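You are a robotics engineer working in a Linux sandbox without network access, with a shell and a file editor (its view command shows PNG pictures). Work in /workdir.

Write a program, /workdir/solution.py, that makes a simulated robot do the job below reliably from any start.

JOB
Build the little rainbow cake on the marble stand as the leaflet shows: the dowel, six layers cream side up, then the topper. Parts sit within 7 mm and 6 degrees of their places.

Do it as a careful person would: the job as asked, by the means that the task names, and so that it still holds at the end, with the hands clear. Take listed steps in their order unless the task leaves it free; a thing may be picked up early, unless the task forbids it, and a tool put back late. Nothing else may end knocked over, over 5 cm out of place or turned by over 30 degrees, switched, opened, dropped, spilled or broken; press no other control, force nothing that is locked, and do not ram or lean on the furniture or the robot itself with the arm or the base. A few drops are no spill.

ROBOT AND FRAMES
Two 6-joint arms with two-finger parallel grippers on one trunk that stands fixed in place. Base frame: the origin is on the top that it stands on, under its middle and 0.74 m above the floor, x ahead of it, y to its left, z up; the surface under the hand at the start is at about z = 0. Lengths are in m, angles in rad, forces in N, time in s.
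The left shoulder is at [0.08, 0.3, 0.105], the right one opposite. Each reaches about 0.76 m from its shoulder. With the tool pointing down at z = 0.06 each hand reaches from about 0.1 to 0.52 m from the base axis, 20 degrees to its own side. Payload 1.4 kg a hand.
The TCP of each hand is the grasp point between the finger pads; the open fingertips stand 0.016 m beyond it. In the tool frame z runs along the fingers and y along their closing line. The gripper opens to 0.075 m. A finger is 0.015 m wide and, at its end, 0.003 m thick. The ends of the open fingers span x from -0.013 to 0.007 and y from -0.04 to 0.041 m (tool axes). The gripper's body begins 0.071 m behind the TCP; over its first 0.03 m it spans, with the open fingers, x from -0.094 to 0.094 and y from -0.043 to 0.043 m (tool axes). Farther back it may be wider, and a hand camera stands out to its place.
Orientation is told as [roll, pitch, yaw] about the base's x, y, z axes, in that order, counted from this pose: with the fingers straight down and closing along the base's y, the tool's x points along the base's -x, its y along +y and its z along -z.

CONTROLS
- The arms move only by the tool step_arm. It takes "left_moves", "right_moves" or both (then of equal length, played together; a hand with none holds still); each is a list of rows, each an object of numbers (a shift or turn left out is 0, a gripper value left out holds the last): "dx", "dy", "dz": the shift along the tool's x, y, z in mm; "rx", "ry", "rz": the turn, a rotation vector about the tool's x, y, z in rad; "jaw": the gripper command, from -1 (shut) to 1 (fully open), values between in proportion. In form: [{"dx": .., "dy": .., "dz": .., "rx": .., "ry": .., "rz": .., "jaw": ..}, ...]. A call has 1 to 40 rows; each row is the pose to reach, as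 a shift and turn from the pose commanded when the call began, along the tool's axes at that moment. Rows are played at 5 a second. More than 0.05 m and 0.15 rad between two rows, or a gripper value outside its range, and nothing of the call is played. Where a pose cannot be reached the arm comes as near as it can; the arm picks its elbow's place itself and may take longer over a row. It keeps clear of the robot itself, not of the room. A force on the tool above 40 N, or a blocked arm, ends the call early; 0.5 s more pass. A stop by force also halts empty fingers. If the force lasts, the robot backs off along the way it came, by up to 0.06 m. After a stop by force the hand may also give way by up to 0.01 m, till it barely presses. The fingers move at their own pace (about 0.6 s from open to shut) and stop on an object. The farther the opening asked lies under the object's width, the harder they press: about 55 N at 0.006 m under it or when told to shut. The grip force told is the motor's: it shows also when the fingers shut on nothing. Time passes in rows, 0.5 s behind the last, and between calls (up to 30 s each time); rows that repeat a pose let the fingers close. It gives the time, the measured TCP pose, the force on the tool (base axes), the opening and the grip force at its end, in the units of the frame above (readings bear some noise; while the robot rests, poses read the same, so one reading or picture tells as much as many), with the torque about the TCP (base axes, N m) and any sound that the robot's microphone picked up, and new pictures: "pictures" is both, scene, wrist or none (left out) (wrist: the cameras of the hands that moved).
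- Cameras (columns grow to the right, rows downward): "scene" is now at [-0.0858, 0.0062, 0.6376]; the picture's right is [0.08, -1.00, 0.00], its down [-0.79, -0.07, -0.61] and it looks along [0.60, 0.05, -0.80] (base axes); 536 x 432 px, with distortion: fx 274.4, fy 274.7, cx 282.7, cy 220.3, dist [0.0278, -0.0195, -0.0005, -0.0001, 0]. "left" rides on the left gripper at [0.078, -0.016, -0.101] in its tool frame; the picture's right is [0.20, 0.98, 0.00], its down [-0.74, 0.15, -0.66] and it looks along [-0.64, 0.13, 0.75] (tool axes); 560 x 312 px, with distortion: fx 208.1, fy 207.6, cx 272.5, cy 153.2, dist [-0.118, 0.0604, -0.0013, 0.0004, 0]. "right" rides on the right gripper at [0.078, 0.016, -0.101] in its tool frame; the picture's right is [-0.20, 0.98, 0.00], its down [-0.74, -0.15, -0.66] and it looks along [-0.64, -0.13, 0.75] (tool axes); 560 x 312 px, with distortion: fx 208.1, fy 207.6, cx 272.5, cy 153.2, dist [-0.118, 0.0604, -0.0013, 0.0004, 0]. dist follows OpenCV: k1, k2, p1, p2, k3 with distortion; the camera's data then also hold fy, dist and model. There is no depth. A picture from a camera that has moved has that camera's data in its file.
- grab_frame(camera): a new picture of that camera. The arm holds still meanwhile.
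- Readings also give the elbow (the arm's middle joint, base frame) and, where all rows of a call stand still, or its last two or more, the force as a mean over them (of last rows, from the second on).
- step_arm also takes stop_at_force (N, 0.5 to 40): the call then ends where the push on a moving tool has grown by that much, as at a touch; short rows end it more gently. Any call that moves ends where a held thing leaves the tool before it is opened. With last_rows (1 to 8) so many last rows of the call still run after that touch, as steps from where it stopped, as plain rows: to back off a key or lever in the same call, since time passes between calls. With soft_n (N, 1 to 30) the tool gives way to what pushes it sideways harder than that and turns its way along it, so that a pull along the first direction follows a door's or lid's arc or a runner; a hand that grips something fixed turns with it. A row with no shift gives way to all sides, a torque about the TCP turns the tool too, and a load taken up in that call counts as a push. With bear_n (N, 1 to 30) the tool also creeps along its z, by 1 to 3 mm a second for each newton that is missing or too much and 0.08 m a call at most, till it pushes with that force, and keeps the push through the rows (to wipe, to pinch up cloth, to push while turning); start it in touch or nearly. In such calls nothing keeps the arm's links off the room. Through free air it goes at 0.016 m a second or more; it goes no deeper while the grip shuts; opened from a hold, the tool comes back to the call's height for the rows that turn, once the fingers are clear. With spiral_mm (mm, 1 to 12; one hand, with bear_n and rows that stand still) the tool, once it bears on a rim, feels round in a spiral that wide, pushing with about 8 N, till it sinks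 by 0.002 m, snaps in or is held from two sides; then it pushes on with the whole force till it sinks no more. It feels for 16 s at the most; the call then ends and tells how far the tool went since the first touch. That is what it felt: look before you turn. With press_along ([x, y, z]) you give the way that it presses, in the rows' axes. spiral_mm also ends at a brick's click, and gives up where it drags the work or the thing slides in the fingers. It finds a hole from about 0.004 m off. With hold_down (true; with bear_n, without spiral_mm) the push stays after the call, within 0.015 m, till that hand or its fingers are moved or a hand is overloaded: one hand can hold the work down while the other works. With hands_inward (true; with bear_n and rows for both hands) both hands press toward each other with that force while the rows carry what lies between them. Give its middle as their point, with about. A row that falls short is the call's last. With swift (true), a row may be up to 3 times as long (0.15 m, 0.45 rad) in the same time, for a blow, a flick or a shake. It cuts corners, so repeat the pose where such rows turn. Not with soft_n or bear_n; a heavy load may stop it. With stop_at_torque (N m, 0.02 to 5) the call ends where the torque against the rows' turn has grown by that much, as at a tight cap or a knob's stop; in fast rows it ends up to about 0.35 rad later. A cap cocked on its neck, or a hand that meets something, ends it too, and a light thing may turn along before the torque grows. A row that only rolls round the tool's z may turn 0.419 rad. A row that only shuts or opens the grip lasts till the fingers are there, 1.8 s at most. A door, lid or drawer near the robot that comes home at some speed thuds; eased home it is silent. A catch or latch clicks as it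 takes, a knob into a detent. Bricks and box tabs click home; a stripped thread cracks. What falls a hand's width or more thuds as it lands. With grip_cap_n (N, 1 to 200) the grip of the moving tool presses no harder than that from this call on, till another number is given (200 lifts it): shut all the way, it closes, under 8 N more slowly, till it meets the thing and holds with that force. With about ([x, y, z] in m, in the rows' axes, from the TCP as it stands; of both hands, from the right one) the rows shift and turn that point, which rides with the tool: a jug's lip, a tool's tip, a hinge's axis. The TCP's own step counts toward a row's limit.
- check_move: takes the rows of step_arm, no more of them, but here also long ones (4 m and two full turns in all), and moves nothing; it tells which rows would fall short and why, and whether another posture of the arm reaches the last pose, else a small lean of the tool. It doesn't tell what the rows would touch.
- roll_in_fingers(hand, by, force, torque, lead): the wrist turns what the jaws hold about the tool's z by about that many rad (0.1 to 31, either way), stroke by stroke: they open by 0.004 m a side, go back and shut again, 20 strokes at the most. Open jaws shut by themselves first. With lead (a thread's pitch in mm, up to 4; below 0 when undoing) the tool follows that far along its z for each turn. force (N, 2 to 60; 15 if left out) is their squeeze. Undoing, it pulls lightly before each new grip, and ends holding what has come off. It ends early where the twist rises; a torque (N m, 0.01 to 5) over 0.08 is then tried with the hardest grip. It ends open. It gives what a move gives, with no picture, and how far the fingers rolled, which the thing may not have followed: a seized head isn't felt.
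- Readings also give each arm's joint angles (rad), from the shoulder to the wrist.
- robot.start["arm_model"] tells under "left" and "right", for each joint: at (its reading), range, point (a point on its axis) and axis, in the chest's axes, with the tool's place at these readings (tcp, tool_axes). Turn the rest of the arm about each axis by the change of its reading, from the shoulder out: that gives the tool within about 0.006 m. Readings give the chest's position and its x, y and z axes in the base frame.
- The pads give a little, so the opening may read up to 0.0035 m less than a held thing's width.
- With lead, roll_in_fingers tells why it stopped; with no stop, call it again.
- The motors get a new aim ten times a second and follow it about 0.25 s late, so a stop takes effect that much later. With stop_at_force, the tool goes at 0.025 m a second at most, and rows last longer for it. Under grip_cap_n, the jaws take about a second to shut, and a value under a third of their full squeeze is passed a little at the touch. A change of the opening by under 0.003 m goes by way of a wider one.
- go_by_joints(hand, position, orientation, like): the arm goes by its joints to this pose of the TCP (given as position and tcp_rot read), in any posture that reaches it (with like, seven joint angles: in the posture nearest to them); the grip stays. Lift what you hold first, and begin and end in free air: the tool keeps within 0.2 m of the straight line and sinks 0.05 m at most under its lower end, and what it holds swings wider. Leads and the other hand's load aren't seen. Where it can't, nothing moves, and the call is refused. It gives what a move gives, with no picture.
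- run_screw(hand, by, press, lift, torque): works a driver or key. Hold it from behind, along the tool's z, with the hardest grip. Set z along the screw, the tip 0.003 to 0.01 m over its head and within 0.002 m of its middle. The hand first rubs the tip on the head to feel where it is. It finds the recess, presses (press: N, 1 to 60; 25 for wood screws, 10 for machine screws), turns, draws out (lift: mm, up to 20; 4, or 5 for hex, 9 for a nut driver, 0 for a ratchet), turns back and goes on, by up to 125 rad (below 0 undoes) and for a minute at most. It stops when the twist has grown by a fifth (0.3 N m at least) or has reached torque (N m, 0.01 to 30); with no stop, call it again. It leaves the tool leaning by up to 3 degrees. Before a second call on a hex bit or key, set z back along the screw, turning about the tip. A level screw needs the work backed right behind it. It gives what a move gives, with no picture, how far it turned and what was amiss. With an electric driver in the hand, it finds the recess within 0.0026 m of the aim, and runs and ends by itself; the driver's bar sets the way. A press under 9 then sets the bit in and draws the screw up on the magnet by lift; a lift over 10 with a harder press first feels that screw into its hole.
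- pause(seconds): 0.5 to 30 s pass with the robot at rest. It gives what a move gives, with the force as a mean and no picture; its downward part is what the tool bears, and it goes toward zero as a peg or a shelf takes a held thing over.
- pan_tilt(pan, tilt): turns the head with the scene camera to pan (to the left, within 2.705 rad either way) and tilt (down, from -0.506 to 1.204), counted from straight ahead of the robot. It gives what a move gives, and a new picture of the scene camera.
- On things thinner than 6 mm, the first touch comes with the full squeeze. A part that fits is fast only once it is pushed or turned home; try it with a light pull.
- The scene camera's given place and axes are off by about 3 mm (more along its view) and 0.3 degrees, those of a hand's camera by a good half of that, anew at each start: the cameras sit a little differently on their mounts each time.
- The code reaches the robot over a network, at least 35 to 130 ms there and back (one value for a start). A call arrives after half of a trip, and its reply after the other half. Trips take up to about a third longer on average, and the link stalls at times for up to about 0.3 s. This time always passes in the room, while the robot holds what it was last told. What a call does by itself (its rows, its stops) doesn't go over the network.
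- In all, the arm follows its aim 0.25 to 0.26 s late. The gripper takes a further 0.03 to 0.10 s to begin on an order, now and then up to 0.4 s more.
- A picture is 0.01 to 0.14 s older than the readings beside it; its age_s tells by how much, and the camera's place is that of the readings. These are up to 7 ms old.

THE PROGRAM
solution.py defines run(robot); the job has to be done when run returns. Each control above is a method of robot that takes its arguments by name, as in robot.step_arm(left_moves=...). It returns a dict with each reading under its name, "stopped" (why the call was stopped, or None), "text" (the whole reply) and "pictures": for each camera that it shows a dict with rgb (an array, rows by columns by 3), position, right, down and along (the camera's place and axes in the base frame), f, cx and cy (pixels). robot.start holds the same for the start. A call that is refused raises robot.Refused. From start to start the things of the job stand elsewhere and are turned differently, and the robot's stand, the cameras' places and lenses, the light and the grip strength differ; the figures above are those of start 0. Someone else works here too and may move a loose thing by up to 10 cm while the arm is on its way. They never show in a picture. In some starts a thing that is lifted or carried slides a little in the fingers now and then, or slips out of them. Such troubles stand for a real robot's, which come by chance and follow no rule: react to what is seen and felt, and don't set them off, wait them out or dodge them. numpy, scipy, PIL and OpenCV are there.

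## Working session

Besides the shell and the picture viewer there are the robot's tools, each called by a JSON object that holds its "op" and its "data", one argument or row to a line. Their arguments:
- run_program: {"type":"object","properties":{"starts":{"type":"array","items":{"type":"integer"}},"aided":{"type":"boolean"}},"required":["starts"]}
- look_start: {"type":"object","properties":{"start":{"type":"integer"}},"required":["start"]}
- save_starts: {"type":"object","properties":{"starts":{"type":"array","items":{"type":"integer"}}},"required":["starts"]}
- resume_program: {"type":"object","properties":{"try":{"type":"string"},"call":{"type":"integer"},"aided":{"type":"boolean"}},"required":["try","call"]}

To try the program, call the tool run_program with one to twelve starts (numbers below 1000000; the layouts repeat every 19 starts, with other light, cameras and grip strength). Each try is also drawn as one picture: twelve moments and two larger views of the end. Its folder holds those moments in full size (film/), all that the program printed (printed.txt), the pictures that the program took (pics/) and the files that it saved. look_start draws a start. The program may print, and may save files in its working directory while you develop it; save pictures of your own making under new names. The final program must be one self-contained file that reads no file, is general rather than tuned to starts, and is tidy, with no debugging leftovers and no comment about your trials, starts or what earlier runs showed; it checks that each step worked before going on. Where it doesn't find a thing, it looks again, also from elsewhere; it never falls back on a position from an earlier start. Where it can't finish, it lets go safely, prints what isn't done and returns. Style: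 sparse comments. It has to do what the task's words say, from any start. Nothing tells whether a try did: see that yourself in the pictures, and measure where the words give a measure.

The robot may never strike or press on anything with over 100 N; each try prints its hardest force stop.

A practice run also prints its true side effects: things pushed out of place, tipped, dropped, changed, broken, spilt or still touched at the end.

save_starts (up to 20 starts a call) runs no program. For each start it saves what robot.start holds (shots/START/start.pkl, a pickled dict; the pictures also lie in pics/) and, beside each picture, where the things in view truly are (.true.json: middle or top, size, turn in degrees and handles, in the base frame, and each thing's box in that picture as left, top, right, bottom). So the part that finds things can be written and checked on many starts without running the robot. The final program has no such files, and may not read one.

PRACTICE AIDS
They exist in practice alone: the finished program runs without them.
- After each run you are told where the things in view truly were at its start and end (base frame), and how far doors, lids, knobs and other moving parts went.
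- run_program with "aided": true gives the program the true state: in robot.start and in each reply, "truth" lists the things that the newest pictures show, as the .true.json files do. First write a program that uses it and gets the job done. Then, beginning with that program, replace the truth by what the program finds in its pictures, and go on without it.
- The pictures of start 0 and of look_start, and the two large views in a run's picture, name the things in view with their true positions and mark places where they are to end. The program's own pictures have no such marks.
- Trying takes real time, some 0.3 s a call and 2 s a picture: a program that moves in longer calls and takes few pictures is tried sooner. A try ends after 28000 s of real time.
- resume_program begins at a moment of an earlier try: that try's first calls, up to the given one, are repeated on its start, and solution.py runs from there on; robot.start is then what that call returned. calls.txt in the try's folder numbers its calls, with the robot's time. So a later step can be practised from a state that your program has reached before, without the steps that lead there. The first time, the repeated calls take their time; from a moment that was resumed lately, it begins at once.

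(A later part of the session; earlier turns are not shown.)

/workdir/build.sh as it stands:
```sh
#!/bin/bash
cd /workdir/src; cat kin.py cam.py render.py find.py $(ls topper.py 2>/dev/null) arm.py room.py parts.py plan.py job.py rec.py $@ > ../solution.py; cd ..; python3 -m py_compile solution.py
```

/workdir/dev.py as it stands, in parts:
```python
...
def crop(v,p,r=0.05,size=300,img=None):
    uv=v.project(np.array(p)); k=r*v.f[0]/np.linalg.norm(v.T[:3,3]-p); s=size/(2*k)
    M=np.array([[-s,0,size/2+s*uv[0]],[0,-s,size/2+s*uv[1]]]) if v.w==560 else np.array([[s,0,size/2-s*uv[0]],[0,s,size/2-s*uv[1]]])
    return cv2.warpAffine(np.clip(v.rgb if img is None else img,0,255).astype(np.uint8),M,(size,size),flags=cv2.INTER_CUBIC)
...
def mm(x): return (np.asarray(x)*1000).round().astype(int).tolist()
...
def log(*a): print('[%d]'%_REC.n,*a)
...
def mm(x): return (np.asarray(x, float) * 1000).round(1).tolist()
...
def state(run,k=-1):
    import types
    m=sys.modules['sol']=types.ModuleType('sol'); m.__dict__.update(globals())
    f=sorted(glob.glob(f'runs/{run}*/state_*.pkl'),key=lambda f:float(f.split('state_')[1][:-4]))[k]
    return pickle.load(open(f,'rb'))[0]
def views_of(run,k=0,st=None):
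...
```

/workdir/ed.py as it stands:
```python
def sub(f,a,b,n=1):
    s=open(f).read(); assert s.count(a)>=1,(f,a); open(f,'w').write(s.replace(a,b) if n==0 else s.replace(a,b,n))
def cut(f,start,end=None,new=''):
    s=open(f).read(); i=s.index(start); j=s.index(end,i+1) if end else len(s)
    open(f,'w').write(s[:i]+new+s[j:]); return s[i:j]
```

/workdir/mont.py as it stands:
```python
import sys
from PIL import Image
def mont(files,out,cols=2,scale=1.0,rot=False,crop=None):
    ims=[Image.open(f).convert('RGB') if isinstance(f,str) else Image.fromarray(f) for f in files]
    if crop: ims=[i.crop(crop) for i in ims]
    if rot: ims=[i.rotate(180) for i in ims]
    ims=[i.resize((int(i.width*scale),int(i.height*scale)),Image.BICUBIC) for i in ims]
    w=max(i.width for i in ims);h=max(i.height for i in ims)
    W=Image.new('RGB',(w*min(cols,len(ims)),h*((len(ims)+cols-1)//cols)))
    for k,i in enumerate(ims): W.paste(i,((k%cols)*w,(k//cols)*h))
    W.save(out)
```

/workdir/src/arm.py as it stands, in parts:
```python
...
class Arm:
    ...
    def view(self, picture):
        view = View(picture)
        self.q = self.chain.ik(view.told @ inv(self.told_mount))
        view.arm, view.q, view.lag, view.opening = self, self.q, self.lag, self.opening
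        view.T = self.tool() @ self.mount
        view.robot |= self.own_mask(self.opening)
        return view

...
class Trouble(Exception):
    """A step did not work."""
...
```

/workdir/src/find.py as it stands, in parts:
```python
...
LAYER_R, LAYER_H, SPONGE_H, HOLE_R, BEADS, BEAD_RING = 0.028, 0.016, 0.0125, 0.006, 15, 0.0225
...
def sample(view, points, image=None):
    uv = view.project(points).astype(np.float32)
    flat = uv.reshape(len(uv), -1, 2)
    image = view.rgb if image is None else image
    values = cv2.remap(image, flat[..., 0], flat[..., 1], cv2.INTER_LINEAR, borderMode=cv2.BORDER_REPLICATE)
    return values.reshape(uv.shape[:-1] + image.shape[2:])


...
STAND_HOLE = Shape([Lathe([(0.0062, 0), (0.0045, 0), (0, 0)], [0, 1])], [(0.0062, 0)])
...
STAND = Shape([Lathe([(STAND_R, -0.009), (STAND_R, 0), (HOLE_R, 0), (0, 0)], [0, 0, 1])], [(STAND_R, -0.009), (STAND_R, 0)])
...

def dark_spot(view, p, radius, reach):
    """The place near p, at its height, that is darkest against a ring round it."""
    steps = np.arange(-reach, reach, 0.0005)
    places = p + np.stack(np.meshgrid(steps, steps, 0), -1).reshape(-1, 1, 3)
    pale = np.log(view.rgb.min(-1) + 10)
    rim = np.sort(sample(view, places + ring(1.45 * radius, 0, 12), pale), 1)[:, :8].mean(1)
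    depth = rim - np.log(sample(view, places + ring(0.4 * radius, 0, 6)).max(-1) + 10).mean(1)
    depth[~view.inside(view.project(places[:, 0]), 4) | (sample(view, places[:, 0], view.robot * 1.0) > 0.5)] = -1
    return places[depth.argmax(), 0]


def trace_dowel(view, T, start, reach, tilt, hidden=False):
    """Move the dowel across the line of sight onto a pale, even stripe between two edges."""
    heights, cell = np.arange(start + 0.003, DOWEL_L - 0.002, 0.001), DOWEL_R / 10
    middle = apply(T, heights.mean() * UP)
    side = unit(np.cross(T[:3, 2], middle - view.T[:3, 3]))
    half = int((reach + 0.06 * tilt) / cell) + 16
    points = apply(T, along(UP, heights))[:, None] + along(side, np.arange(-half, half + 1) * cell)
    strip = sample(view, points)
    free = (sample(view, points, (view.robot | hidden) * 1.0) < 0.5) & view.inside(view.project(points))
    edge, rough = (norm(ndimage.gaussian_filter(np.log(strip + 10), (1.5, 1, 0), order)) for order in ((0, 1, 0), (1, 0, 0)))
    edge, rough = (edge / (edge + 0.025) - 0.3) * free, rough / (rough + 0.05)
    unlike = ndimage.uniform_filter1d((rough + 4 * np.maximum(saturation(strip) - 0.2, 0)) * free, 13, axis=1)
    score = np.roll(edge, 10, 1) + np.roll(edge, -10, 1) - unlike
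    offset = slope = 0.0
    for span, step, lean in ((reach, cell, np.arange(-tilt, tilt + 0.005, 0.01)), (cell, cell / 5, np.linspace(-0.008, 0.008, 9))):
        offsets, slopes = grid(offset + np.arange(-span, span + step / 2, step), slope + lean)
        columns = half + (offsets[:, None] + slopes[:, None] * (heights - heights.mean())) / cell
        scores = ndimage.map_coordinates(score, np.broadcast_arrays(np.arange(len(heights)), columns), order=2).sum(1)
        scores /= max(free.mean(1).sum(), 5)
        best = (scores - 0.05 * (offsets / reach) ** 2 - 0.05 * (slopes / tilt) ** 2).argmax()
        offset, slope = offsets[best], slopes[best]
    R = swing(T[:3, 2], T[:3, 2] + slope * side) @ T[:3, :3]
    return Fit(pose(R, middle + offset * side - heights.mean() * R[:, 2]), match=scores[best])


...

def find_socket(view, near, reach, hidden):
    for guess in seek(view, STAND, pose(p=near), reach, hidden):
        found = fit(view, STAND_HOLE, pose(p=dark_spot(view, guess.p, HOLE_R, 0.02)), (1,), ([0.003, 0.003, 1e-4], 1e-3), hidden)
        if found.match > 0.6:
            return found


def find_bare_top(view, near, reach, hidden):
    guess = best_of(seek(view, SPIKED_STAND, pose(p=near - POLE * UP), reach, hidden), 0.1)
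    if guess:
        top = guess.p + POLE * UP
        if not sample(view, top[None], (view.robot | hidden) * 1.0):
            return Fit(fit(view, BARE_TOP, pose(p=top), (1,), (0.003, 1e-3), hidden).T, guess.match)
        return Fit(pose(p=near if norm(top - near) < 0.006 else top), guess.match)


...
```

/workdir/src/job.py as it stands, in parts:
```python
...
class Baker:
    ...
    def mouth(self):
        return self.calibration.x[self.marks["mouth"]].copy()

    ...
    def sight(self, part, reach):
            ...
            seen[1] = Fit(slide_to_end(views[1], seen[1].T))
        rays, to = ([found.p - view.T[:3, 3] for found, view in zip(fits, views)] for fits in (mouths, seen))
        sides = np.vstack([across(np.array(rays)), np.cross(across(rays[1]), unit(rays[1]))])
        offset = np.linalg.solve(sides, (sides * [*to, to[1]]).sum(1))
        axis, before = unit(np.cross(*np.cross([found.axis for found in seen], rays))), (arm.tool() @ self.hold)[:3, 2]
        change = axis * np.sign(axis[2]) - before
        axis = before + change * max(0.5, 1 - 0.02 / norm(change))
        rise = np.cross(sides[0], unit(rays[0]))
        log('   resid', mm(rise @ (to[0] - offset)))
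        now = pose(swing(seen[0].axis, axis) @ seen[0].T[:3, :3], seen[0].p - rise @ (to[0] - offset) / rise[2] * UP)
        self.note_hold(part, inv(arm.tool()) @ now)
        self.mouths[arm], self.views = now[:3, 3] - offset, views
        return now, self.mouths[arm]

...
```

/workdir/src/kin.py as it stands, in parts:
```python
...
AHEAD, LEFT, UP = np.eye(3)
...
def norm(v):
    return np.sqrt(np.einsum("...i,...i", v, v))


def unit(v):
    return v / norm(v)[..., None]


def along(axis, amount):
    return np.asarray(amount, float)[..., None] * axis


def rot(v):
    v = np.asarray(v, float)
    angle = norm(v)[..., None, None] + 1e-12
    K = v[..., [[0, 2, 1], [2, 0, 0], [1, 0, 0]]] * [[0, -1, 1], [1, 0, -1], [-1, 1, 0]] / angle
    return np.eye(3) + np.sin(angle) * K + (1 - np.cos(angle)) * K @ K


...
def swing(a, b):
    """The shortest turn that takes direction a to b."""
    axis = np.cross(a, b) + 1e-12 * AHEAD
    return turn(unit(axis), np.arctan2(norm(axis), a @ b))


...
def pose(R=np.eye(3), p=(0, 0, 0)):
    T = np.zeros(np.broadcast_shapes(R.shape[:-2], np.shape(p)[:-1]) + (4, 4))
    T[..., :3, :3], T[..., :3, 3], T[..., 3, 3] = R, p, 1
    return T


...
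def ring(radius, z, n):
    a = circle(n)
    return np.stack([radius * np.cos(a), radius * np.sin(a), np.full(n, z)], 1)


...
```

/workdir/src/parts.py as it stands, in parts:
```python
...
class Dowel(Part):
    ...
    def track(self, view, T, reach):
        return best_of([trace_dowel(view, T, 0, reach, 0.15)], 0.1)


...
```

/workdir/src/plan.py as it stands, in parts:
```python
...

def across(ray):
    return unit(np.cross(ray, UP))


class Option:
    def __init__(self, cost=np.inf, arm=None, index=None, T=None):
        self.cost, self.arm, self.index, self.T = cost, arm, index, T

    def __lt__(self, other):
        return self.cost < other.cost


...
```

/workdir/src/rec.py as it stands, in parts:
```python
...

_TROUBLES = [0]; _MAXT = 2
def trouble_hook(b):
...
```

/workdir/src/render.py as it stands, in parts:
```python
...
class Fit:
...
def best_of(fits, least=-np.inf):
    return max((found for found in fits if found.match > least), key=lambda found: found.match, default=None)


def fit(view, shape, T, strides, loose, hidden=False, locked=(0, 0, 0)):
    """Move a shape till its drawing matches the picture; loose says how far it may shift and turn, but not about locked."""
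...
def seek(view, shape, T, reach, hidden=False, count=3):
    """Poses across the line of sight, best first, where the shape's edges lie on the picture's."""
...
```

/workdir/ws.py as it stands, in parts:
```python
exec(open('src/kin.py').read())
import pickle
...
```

View /workdir/v/a.png

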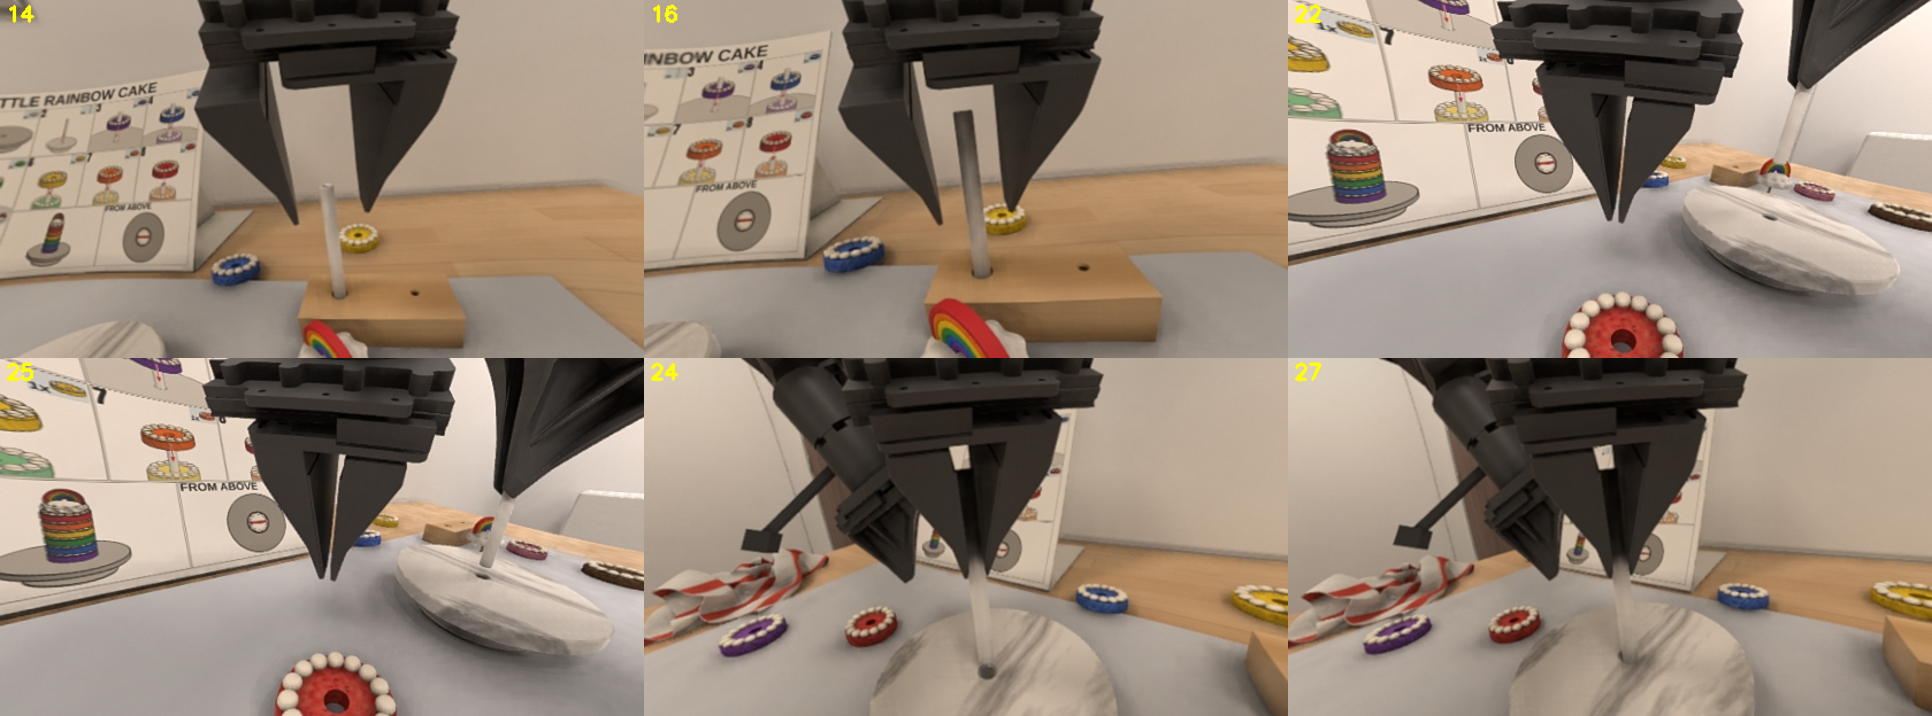

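```bash
cd /workdir && cat > t31.py <<'E'
from dev import *
ims=[]
b,V=views_of('016_start21')
for n,near in ((22,[.3342,.0388,.0478]),(25,[.3342,.0388,.0478]),(24,[.3385,.0186,.045]),(27,[.3385,.0186,.045])):
    ims.append(crop(V[n],np.array(near),0.06,400))
b,V=views_of('016_start23')
for n,near in ((24,[.367,-.031,.05]),(25,[.367,-.036,.05]),(27,[.367,-.036,.05]),(28,[.367,-.031,.05])):
    ims.append(crop(V[n],np.array(near),0.06,400))
mont(ims,'v/a.png',4,1)
E
python3 t31.py
```

```text
(no output)
```

View /workdir/v/a.png

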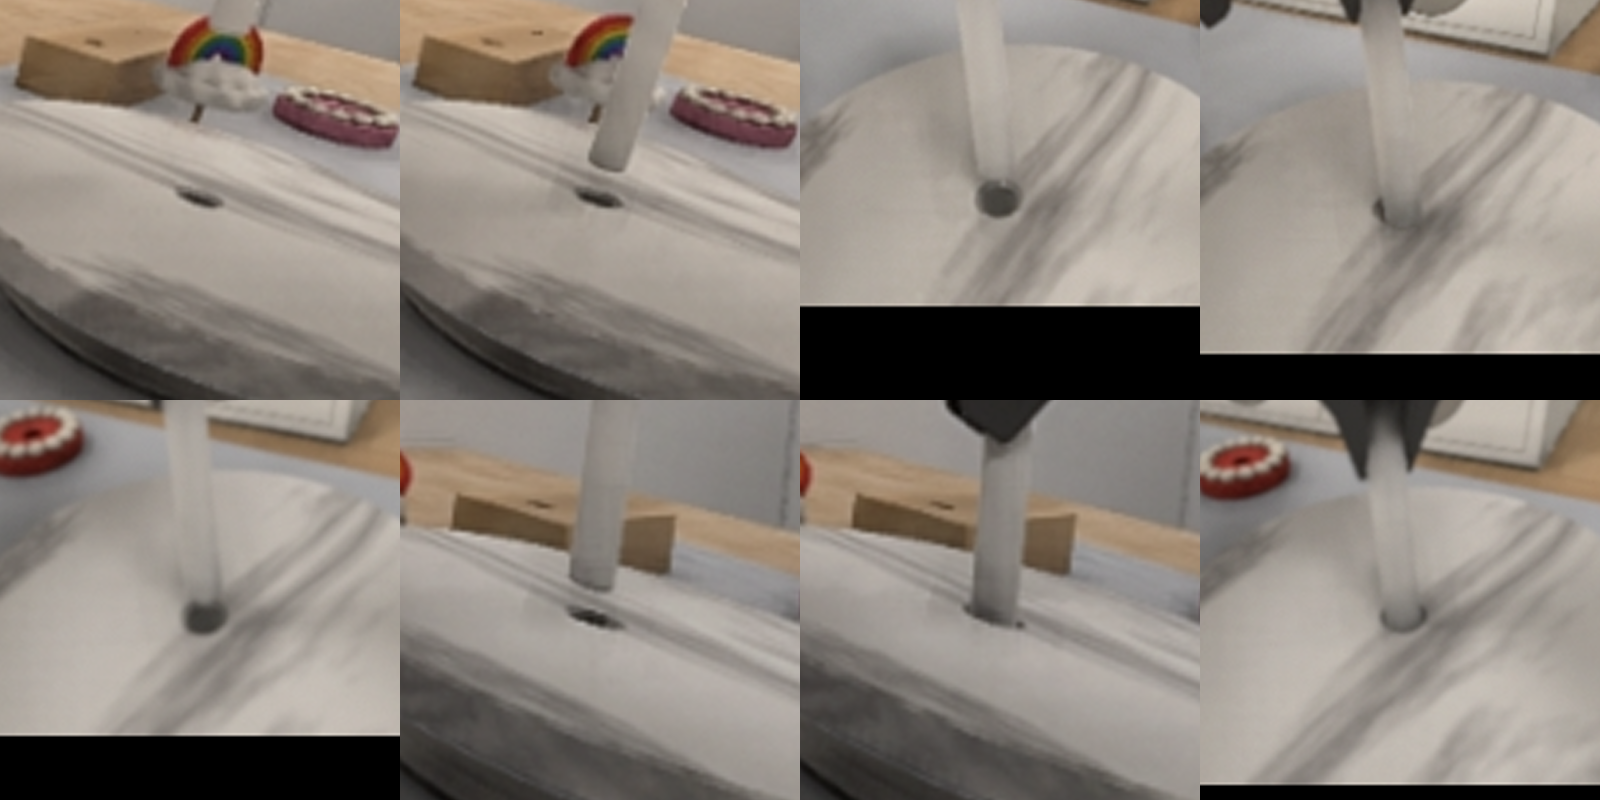

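```bash
cd /workdir && python3 - <<'E'
from ed import *
cut('src/find.py','def find_socket','def find_bare_top','''def find_socket(view, near, reach, hidden):
    eye, places = view.T[:3, 3], [near, *(guess.p for guess in seek(view, STAND, pose(p=near), reach, hidden))]
    spots = [eye + unit(dark_spot(view, p, HOLE_R, 0.02) - eye) * norm(near - eye) for p in places]
    return best_of([fit(view, STAND_HOLE, pose(p=p), (1,), ([0.003, 0.003, 1e-4], 1e-3), hidden) for p in spots], 0.7)


''')
sub('src/parts.py',"return best_of([trace_dowel(view, T, 0, reach, 0.15)], 0.1)","return trace_dowel(view, T, 0, reach, 0.15)")
sub('src/job.py',"""        log('   resid', mm(rise @ (to[0] - offset)))
        now = pose(swing(seen[0].axis, axis) @ seen[0].T[:3, :3], seen[0].p - rise @ (to[0] - offset) / rise[2] * UP)
""","""        slid = rise @ (to[0] - offset)
        log('   resid', mm(slid))
        if abs(slid) > 0.015:
            raise Trouble("the hands' cameras disagree on where it is")
        now = pose(swing(seen[0].axis, axis) @ seen[0].T[:3, :3], seen[0].p - slid / rise[2] * UP)
""")
E
cat > t32.py <<'E'
from dev import *
for run in ('016_start21','016_start23'):
    b,V=views_of(run)
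    for n in [k for k in V if 21<=k<=(27 if '21' in run else 45)]:
        for reach in (.03,.01):
            near=b.mouth(); v=V[n]
            eye, places = v.T[:3, 3], [near, *(g.p for g in seek(v, STAND, pose(p=near), reach, False))]
            spots = [eye + unit(dark_spot(v, p, HOLE_R, 0.02) - eye) * norm(near - eye) for p in places]
            F=[fit(v, STAND_HOLE, pose(p=p), (1,), ([0.003, 0.003, 1e-4], 1e-3), False) for p in spots]
            print(run,n,v.arm.side,reach,[(np.round(f.p*1000).astype(int).tolist(),round(float(f.match),2)) for f in F])
E
python3 t32.py | head -40
```

```text
016_start21 21 right 0.03 [([339, 22, 43], 0.96), ([339, 22, 43], 0.96), ([357, 17, 49], 0.74), ([355, 17, 49], 0.77)]
016_start21 21 right 0.01 [([339, 22, 43], 0.96), ([339, 22, 43], 0.96), ([339, 22, 43], 0.96), ([339, 22, 43], 0.96)]
016_start21 22 left 0.03 [([339, 17, 40], 0.95), ([324, 11, 44], 0.91), ([339, 17, 40], 0.95), ([339, 17, 40], 0.95)]
016_start21 22 left 0.01 [([339, 17, 40], 0.95), ([324, 11, 44], 0.91), ([339, 17, 40], 0.95), ([339, 17, 40], 0.95)]
016_start21 24 right 0.03 [([341, 21, 42], 0.93), ([341, 21, 42], 0.93), ([341, 21, 42], 0.93), ([341, 21, 42], 0.93)]
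016_start21 24 right 0.01 [([341, 21, 42], 0.93), ([341, 21, 42], 0.93), ([341, 21, 42], 0.93), ([341, 21, 42], 0.93)]
016_start21 25 left 0.03 [([339, 17, 40], 0.96), ([339, 17, 40], 0.96), ([342, 13, 49], 0.83), ([339, 17, 40], 0.95)]
016_start21 25 left 0.01 [([339, 17, 40], 0.96), ([339, 17, 40], 0.96), ([342, 13, 49], 0.83), ([339, 17, 40], 0.96)]
016_start21 27 right 0.03 [([338, 24, 41], 0.59), ([338, 24, 41], 0.6), ([338, 22, 40], 0.6), ([338, 23, 41], 0.64)]
016_start21 27 right 0.01 [([338, 24, 41], 0.59), ([338, 24, 41], 0.6), ([338, 22, 40], 0.6), ([338, 23, 41], 0.64)]
016_start23 21 right 0.03 [([367, -31, 43], 0.96), ([367, -31, 43], 0.96), ([367, -31, 43], 0.97), ([367, -31, 43], 0.96)]
016_start23 21 right 0.01 [([367, -31, 43], 0.96), ([367, -31, 43], 0.96), ([367, -31, 43], 0.97), ([367, -31, 43], 0.96)]
016_start23 22 left 0.03 [([366, -31, 46], 0.94), ([366, -31, 46], 0.94), ([351, -58, 65], 0.85), ([366, -31, 46], 0.94)]
016_start23 22 left 0.01 [([366, -31, 46], 0.94), ([366, -31, 46], 0.94), ([356, -25, 38], 0.9), ([380, -36, 42], 0.47)]
016_start23 24 right 0.03 [([368, -31, 43], 0.95), ([368, -31, 43], 0.95), ([368, -31, 43], 0.95), ([344, 15, 61], 0.88)]
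016_start23 24 right 0.01 [([368, -31, 43], 0.95), ([368, -31, 43], 0.95), ([367, -31, 44], 0.95), ([367, -31, 43], 0.95)]
016_start23 25 left 0.03 [([366, -30, 47], 0.97), ([366, -31, 47], 0.97), ([358, -35, 61], 0.96), ([358, -35, 61], 0.96)]
016_start23 25 left 0.01 [([366, -30, 47], 0.97), ([366, -31, 47], 0.97), ([349, -25, 39], 0.88), ([380, -40, 41], 0.88)]
016_start23 27 left 0.03 [([367, -31, 47], 0.94), ([367, -31, 47], 0.93), ([358, -35, 61], 0.95), ([358, -36, 61], 0.96)]
016_start23 27 left 0.01 [([367, -31, 47], 0.94), ([367, -31, 47], 0.93), ([371, -36, 39], 0.86), ([371, -35, 39], 0.87)]
016_start23 28 right 0.03 [([369, -36, 43], 0.52), ([369, -36, 43], 0.53), ([369, -36, 44], 0.52), ([368, -35, 43], 0.55)]
016_start23 28 right 0.01 [([369, -36, 43], 0.52), ([369, -36, 43], 0.53), ([369, -36, 44], 0.53), ([369, -36, 43], 0.53)]
016_start23 31 right 0.03 [([368, -31, 43], 0.95), ([368, -31, 43], 0.95), ([368, -31, 43], 0.95), ([344, 15, 61], 0.88)]
016_start23 31 right 0.01 [([368, -31, 43], 0.95), ([368, -31, 43], 0.95), ([368, -31, 43], 0.95), ([368, -31, 43], 0.95)]
016_start23 32 left 0.03 [([367, -31, 47], 0.96), ([367, -31, 47], 0.96), ([358, -33, 62], 0.97), ([359, -36, 61], 0.97)]
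016_start23 32 left 0.01 [([367, -31, 47], 0.96), ([367, -31, 47], 0.96), ([362, -17, 38], 0.88), ([362, -17, 38], 0.87)]
016_start23 36 right 0.03 [([367, -31, 43], 0.95), ([367, -31, 43], 0.95), ([367, -31, 43], 0.95), ([344, 15, 61], 0.88)]
016_start23 36 right 0.01 [([367, -31, 43], 0.95), ([367, -31, 43], 0.95), ([367, -31, 43], 0.95), ([367, -31, 43], 0.95)]
016_start23 37 left 0.03 [([367, -31, 47], 0.96), ([367, -31, 47], 0.96), ([358, -35, 61], 0.97), ([359, -36, 61], 0.97)]
016_start23 37 left 0.01 [([367, -31, 47], 0.96), ([367, -31, 47], 0.96), ([361, -11, 37], 0.73), ([361, -12, 37], 0.71)]
016_start23 39 left 0.03 [([366, -31, 47], 0.93), ([367, -31, 47], 0.93), ([358, -36, 61], 0.97), ([358, -36, 61], 0.97)]
016_start23 39 left 0.01 [([366, -31, 47], 0.93), ([367, -31, 47], 0.93), ([368, -25, 27], 0.92), ([363, -18, 38], 0.92)]
016_start23 40 right 0.03 [([368, -35, 43], 0.55), ([368, -35, 43], 0.56), ([368, -35, 43], 0.56), ([368, -35, 43], 0.56)]
016_start23 40 right 0.01 [([368, -35, 43], 0.55), ([368, -35, 43], 0.56), ([368, -35, 43], 0.56), ([368, -35, 43], 0.55)]
016_start23 43 right 0.03 [([368, -31, 43], 0.96), ([367, -31, 43], 0.96), ([368, -31, 43], 0.96), ([345, 15, 61], 0.88)]
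016_start23 43 right 0.01 [([368, -31, 43], 0.96), ([367, -31, 43], 0.96), ([368, -31, 43], 0.96), ([367, -31, 43], 0.96)]
016_start23 44 left 0.03 [([366, -31, 47], 0.96), ([366, -31, 47], 0.97), ([357, -32, 61], 0.97), ([358, -35, 61], 0.97)]
016_start23 44 left 0.01 [([366, -31, 47], 0.96), ([366, -31, 47], 0.97), ([361, -15, 38], 0.88), ([360, -15, 37], 0.89)]
```

```bash
cd /workdir && cat > t32.py <<'E'
from dev import *
def dark(view,p,radius):
    pale = np.log(view.rgb.min(-1) + 10); places=p[None,None]
    rim = np.sort(sample(view, places + ring(1.45 * radius, 0, 12), pale), 1)[:, :8].mean(1)
    return float((rim - np.log(sample(view, places + ring(0.4 * radius, 0, 6)).max(-1) + 10).mean(1))[0])
for run in ('016_start21','016_start23'):
    b,V=views_of(run)
    for n in [k for k in V if 21<=k<=(25 if '21' in run else 32) and k not in (27,28)]:
        for reach in (.03,.01):
            near=b.mouth(); v=V[n]
            eye, places = v.T[:3, 3], [near, *(g.p for g in seek(v, STAND, pose(p=near), reach, False))]
            ds=[dark_spot(v, p, HOLE_R, 0.02) for p in places]
            spots = [eye + unit(d - eye) * norm(near - eye) for d in ds]
            print(run[-2:],n,v.arm.side,reach,[(np.round(p*1000).astype(int).tolist(),round(dark(v,p,HOLE_R),2),round(float(seek(v,STAND,pose(p=p),0.002)[0].match),2)) for p in spots])
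E
python3 t32.py | head -40
```

```text
21 21 right 0.03 [([342, 23, 43], 0.3, 0.41), ([341, 23, 43], 0.31, 0.41), ([357, 18, 49], -0.02, -0.09), ([355, 18, 49], -0.02, -0.09)]
21 21 right 0.01 [([342, 23, 43], 0.3, 0.41), ([341, 23, 43], 0.31, 0.41), ([341, 24, 43], 0.3, 0.41), ([341, 23, 43], 0.32, 0.4)]
21 22 left 0.03 [([340, 17, 40], 0.63, 0.33), ([325, 13, 44], -0.05, 0.14), ([340, 17, 40], 0.63, 0.33), ([340, 17, 40], 0.63, 0.33)]
21 22 left 0.01 [([340, 17, 40], 0.63, 0.33), ([325, 13, 44], -0.05, 0.14), ([340, 17, 40], 0.63, 0.33), ([340, 17, 40], 0.63, 0.33)]
21 24 right 0.03 [([341, 22, 42], 0.56, 0.31), ([341, 22, 42], 0.56, 0.3), ([342, 22, 42], 0.56, 0.31), ([342, 22, 42], 0.56, 0.3)]
21 24 right 0.01 [([341, 22, 42], 0.56, 0.31), ([341, 22, 42], 0.56, 0.3), ([341, 22, 42], 0.56, 0.31), ([343, 21, 42], 0.49, 0.29)]
21 25 left 0.03 [([340, 17, 40], 0.72, 0.28), ([340, 17, 40], 0.71, 0.28), ([341, 14, 49], 0.24, 0.21), ([340, 17, 40], 0.72, 0.28)]
21 25 left 0.01 [([340, 17, 40], 0.72, 0.28), ([340, 17, 40], 0.71, 0.28), ([341, 14, 49], 0.24, 0.21), ([340, 17, 40], 0.73, 0.28)]
23 21 right 0.03 [([367, -31, 43], 0.72, 0.27), ([366, -31, 43], 0.72, 0.27), ([366, -31, 43], 0.72, 0.27), ([367, -31, 43], 0.72, 0.27)]
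23 21 right 0.01 [([367, -31, 43], 0.72, 0.27), ([366, -31, 43], 0.72, 0.27), ([366, -31, 43], 0.72, 0.27), ([367, -31, 43], 0.72, 0.27)]
23 22 left 0.03 [([366, -31, 46], 0.45, 0.46), ([366, -31, 46], 0.46, 0.46), ([345, -41, 65], -0.01, 0.17), ([366, -31, 46], 0.46, 0.46)]
23 22 left 0.01 [([366, -31, 46], 0.45, 0.46), ([366, -31, 46], 0.46, 0.46), ([358, -31, 38], -0.07, 0.21), ([382, -23, 42], -0.06, 0.17)]
23 24 right 0.03 [([367, -31, 43], 0.62, 0.19), ([367, -30, 43], 0.62, 0.19), ([367, -31, 43], 0.62, 0.19), ([342, 15, 61], -0.04, -0.13)]
23 24 right 0.01 [([367, -31, 43], 0.62, 0.19), ([367, -30, 43], 0.62, 0.19), ([367, -30, 44], 0.62, 0.19), ([367, -31, 43], 0.62, 0.2)]
23 25 left 0.03 [([367, -31, 47], 0.79, 0.41), ([366, -31, 47], 0.77, 0.41), ([359, -37, 61], 0.1, 0.2), ([359, -37, 61], 0.1, 0.2)]
23 25 left 0.01 [([367, -31, 47], 0.79, 0.41), ([366, -31, 47], 0.77, 0.41), ([353, -33, 39], -0.07, 0.17), ([376, -26, 41], -0.06, 0.19)]
23 31 right 0.03 [([367, -31, 43], 0.59, 0.19), ([367, -31, 43], 0.59, 0.2), ([367, -31, 43], 0.59, 0.2), ([342, 15, 61], -0.05, -0.13)]
23 31 right 0.01 [([367, -31, 43], 0.59, 0.19), ([367, -31, 43], 0.59, 0.2), ([367, -31, 43], 0.59, 0.2), ([367, -31, 43], 0.59, 0.21)]
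23 32 left 0.03 [([366, -31, 47], 0.69, 0.42), ([367, -30, 47], 0.71, 0.41), ([360, -36, 62], 0.01, 0.19), ([360, -36, 61], 0.07, 0.19)]
23 32 left 0.01 [([366, -31, 47], 0.69, 0.42), ([367, -30, 47], 0.71, 0.41), ([367, -28, 38], -0.06, 0.21), ([367, -28, 38], -0.06, 0.21)]
```

```bash
cd /workdir && grep -n "dark_spot\|across" src/*.py | grep -v '"""' && python3 - <<'E'
from ed import *
cut('src/find.py','def dark_spot','def trace_dowel','')
cut('src/find.py','def find_socket','def find_bare_top','''def find_socket(view, near, reach, hidden):
    """A dark spot that has the stand's edge round it."""
    ray, steps = unit(near - view.T[:3, 3]), np.arange(-reach, reach, 0.0005)
    places = near + along(across(ray), steps) + along(np.cross(across(ray), ray), steps)[:, None]
    rim, hole = (np.log(sample(view, places[:, :, None] + ring(k * HOLE_R, 0, 12)) + 10) for k in (1.45, 0.4))
    dark = np.sort(rim.min(-1))[..., :8].mean(-1) - hole.max(-1).mean(-1) - sample(view, places, view.robot * 1.0)
    peaks = (dark == ndimage.maximum_filter(dark, 9)) & (dark > 0.1)
    best = best_of([Fit(pose(p=p), min(depth, 0.5) / 2 + edge.match) for p, depth in zip(places[peaks], dark[peaks])
                    for edge in seek(view, STAND, pose(p=p), 0.002, hidden)], 0.2)
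    return best and fit(view, STAND_HOLE, best.T, (1,), ([0.003, 0.003, 1e-4], 1e-3), hidden)


''')
s=cut('src/plan.py','def across','class Option','')
sub('src/kin.py','def rot(v)',s+'def rot(v)')
E
cat > t32.py <<'E'
from dev import *
for run in ('016_start21','016_start23'):
    b,V=views_of(run)
    for n in [k for k in V if 21<=k<=(27 if '21' in run else 32)]:
        t=time.time(); print(run[-2:],n,V[n].arm.side,[(f:=find_socket(V[n],b.mouth(),reach,False)) and (mm(f.p),round(float(f.match),2)) for reach in (.03,.01)],round(time.time()-t,2))
E
python3 t32.py | head -40; ./build.sh
```

```text
src/find.py:203:def dark_spot(view, p, radius, reach):
src/find.py:270:    spots = [eye + unit(dark_spot(view, p, HOLE_R, 0.02) - eye) * norm(near - eye) for p in places]
src/job.py:257:        sides = np.vstack([across(np.array(rays)), np.cross(across(rays[1]), unit(rays[1]))])
src/job.py:278:            side = across(self.mouths[arm] - view.T[:3, 3])
src/parts.py:118:        if guess.match > 90 and abs(found.axis @ across(seat - view.T[:3, 3])) < 0.12:
src/plan.py:15:def across(ray):
src/plan.py:151:        costs = arm.strain(q) + 15 * far + 4 * (across(rays) @ across(beside)) ** 4 + 25 * (rise - slope) ** 2
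src/plan.py:157:        log('viewpoint', arm.side, len(i), [float(x[i[j]].round(2)) for x in (around, far, rise, pan, dip)], 'room', mm(room[j]), 'cos', (across(rays[i[j]]) @ across(beside)).round(2))
21 21 right [([339.8, 22.2, 42.0], 0.96), ([339.8, 22.2, 42.0], 0.96)] 0.15
21 22 left [([339.3, 16.3, 39.6], 0.95), ([339.3, 16.3, 39.6], 0.95)] 0.1
21 24 right [([341.1, 21.2, 41.7], 0.93), ([341.1, 21.2, 41.7], 0.93)] 0.1
21 25 left [([339.5, 16.8, 39.6], 0.95), ([339.5, 16.8, 39.6], 0.95)] 0.13
21 27 right [None, None] 0.09
23 21 right [([366.8, -31.0, 42.6], 0.96), ([366.8, -31.0, 42.6], 0.96)] 0.09
23 22 left [([365.9, -30.6, 46.3], 0.95), ([365.9, -30.6, 46.3], 0.95)] 0.09
23 24 right [([367.6, -31.2, 43.4], 0.95), ([367.6, -31.2, 43.4], 0.95)] 0.1
23 25 left [([366.3, -31.6, 46.4], 0.97), ([366.3, -31.6, 46.4], 0.97)] 0.11
23 27 left [([366.8, -30.6, 46.8], 0.93), ([366.8, -30.6, 46.8], 0.93)] 0.16
23 28 right [None, None] 0.09
23 31 right [([367.6, -31.2, 43.4], 0.95), ([367.6, -31.2, 43.4], 0.95)] 0.1
23 32 left [([366.2, -30.3, 46.8], 0.96), ([366.2, -30.3, 46.8], 0.96)] 0.11
```

```bash
cd /workdir && sed -i 's/_MAXT = 2/_MAXT = 3/' src/rec.py && ./build.sh && cat > stash.sh <<'E'
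#!/bin/bash
# move all states away except those of the runs named
for f in runs/*/state_*.pkl; do d=$(basename $(dirname $f)); mkdir -p old_states/$d; mv $f old_states/$d/; done 2>/dev/null
for r in "$@"; do for d in old_states/$r*; do cp $d/*.pkl runs/$(basename $d)/; done; done
E
chmod +x stash.sh; sed -i "s#f=sorted(glob.glob(f'runs/{run}\*/state_\*.pkl')#f=sorted(glob.glob(f'runs/{run}*/state_*.pkl') or glob.glob(f'old_states/{run}*/state_*.pkl')#" dev.py; grep -n "old_states" dev.py; ./stash.sh
```

```text
66:    f=sorted(glob.glob(f'runs/{run}*/state_*.pkl') or glob.glob(f'old_states/{run}*/state_*.pkl'),key=lambda f:float(f.split('state_')[1][:-4]))[k]
```

{"op": "run_program", "data": {
  "starts": [21,23],
  "aided": true
}}

```text
start 21: the program ran to its end; ended at 413 s after 202 calls; force stops 0; side effects: cake red is still touched; cake yellow is still touched; cake plate is still touched; picture: runs/017_start21/film.png
truly, at the start (base frame, m): marble cake stand middle [0.341, 0.02, 0.025], turned -90.0 degrees; cake dowel middle [0.451, -0.15, 0.074], turned -90.0 degrees; purple sponge layer middle [0.256, 0.298, 0.017], turned 61.0 degrees; blue sponge layer middle [0.516, -0.016, 0.013], turned 122.0 degrees; green sponge layer middle [0.192, 0.098, 0.016], turned 162.0 degrees; yellow sponge layer middle [0.587, -0.161, 0.008], turned 108.0 degrees; orange sponge layer middle [0.195, 0.006, 0.016], turned 170.0 degrees; red sponge layer middle [0.342, 0.183, 0.017], turned -134.0 degrees; rainbow topper middle [0.391, -0.15, 0.039], turned -131.0 degrees; pink sponge layer middle [0.351, -0.25, 0.016], turned -90.0 degrees; dowel rest middle [0.451, -0.18, 0.023], turned -90.0 degrees; brown sponge layer middle [0.256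, -0.25, 0.016], turned -90.0 degrees; rainbow cake leaflet middle [0.616, 0.26, 0.133], turned -90.0 degrees; tea towel middle [0.284, 0.496, 0.021], its own corners [[0.403, 0.516, 0.001], [0.276, 0.57, 0.001], [0.216, 0.429, 0.001], [0.245, 0.386, 0.0]], 22% lying open; grey backdrop board middle [0.341, 0.02, 0.004], turned -90.0 degrees
truly, at the end (base frame, m): marble cake stand middle [0.306, -0.036, 0.079], turned -58.0 degrees; purple sponge layer middle [0.29, -0.054, 0.084], turned -25.0 degrees; blue sponge layer middle [0.28, -0.066, 0.087], turned 158.0 degrees; green sponge layer middle [0.269, -0.078, 0.091], turned 148.0 degrees; yellow sponge layer middle [0.259, -0.089, 0.094], turned 136.0 degrees; orange sponge layer middle [0.249, -0.102, 0.098], turned 143.0 degrees; red sponge layer middle [0.239, -0.114, 0.101], turned 159.0 degrees; rainbow topper middle [0.21, -0.116, 0.031], turned -118.0 degrees; grey backdrop board middle [0.34, 0.019, 0.004], turned -90.0 degrees; brown sponge layer middle [0.255, -0.251, 0.016], turned -90.0 degrees; pink sponge layer middle [0.35, -0.251, 0.016], turned -90.0 degrees; dowel rest middle [0.47, -0.168, 0.023], turned -98.0 degrees
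topper: the left hand does not see it in the fingers
topper: it is not where it was
topper: it is not where it was
t):
  File "solution.py", line 1920, in run
    else: _run(Recorder(robot))
          ~~~~^^^^^^^^^^^^^^^^^
  File "solution.py", line 1883, in run
    Baker(robot).build()
    ~~~~~~~~~~~~~~~~~~^^
  File "solution.py", line 1871, in build
    if not self.add(part):
           ~~~~~~~~^^^^^^
  File "solution.py", line 1862, in add
    trouble_hook(self)
    ~~~~~~~~~~~~^^^^^^
  File "solution.py", line 1945, in trouble_hook
    if _TROUBLES[0] >= _MAXT: raise RuntimeError('too many troubles')
                              ^^^^^^^^^^^^^^^^^^^^^^^^^^^^^^^^^^^^^^^
RuntimeError: too many troubles

start 23: the program ran to its end; ended at 205 s after 104 calls; force stops 0; side effects: cake green is still touched; picture: runs/017_start23/film.png
truly, at the start (base frame, m): marble cake stand middle [0.361, -0.033, 0.025], turned -105.0 degrees; cake dowel middle [0.451, -0.2, 0.074], turned -90.0 degrees; purple sponge layer middle [0.432, 0.207, 0.017], turned -88.0 degrees; blue sponge layer middle [0.196, -0.053, 0.016], turned 61.0 degrees; green sponge layer middle [0.245, 0.106, 0.017], turned -14.0 degrees; yellow sponge layer middle [0.191, -0.222, 0.016], turned -99.0 degrees; orange sponge layer middle [0.245, 0.232, 0.017], turned 65.0 degrees; red sponge layer middle [0.448, 0.129, 0.017], turned 17.0 degrees; rainbow topper middle [0.529, -0.177, 0.023], turned 176.0 degrees; pink sponge layer middle [0.351, -0.3, 0.016], turned -90.0 degrees; dowel rest middle [0.451, -0.23, 0.023], turned -90.0 degrees; brown sponge layer middle [0.256, -0.3, 0.016], turned -90.0 degrees; tea towel middle [0.285, 0.447, 0.021], its own corners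 [[0.403, 0.466, 0.001], [0.276, 0.52, 0.001], [0.217, 0.379, 0.001], [0.245, 0.336, 0.0]], 22% lying open; rainbow cake leaflet middle [0.623, 0.192, 0.133], turned -89.0 degrees; grey backdrop board middle [0.341, -0.03, 0.004], turned -90.0 degrees
truly, at the end (base frame, m): marble cake stand middle [0.361, -0.033, 0.025], turned -105.0 degrees; cake dowel middle [0.361, -0.033, 0.078], turned -69.0 degrees; purple sponge layer middle [0.36, -0.033, 0.05], turned -104.0 degrees; blue sponge layer middle [0.36, -0.032, 0.066], turned 44.0 degrees; green sponge layer middle [0.218, 0.338, 0.184], turned 50.0 degrees; yellow sponge layer middle [0.191, -0.222, 0.016], turned -99.0 degrees; orange sponge layer middle [0.245, 0.232, 0.017], turned 65.0 degrees; red sponge layer middle [0.448, 0.129, 0.017], turned 17.0 degrees; tea towel middle [0.283, 0.446, 0.02], its own corners [[0.403, 0.466, 0.001], [0.276, 0.521, 0.001], [0.217, 0.379, 0.001], [0.245, 0.336, 0.0]], 22% lying open; grey backdrop board middle [0.341, -0.03, 0.004], turned -90.0 degrees; rainbow cake leaflet middle [0.623, 0.192, 0.133], turned -89.0 degrees
green: the right hand does not see it in the fingers
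green: the other hand has nowhere to watch from
green: the left hand does not see its place
t):
  File "solution.py", line 1920, in run
    else: _run(Recorder(robot))
          ~~~~^^^^^^^^^^^^^^^^^
  File "solution.py", line 1883, in run
    Baker(robot).build()
    ~~~~~~~~~~~~~~~~~~^^
  File "solution.py", line 1871, in build
    if not self.add(part):
           ~~~~~~~~^^^^^^
  File "solution.py", line 1862, in add
    trouble_hook(self)
    ~~~~~~~~~~~~^^^^^^
  File "solution.py", line 1945, in trouble_hook
    if _TROUBLES[0] >= _MAXT: raise RuntimeError('too many troubles')
                              ^^^^^^^^^^^^^^^^^^^^^^^^^^^^^^^^^^^^^^^
RuntimeError: too many troubles
```

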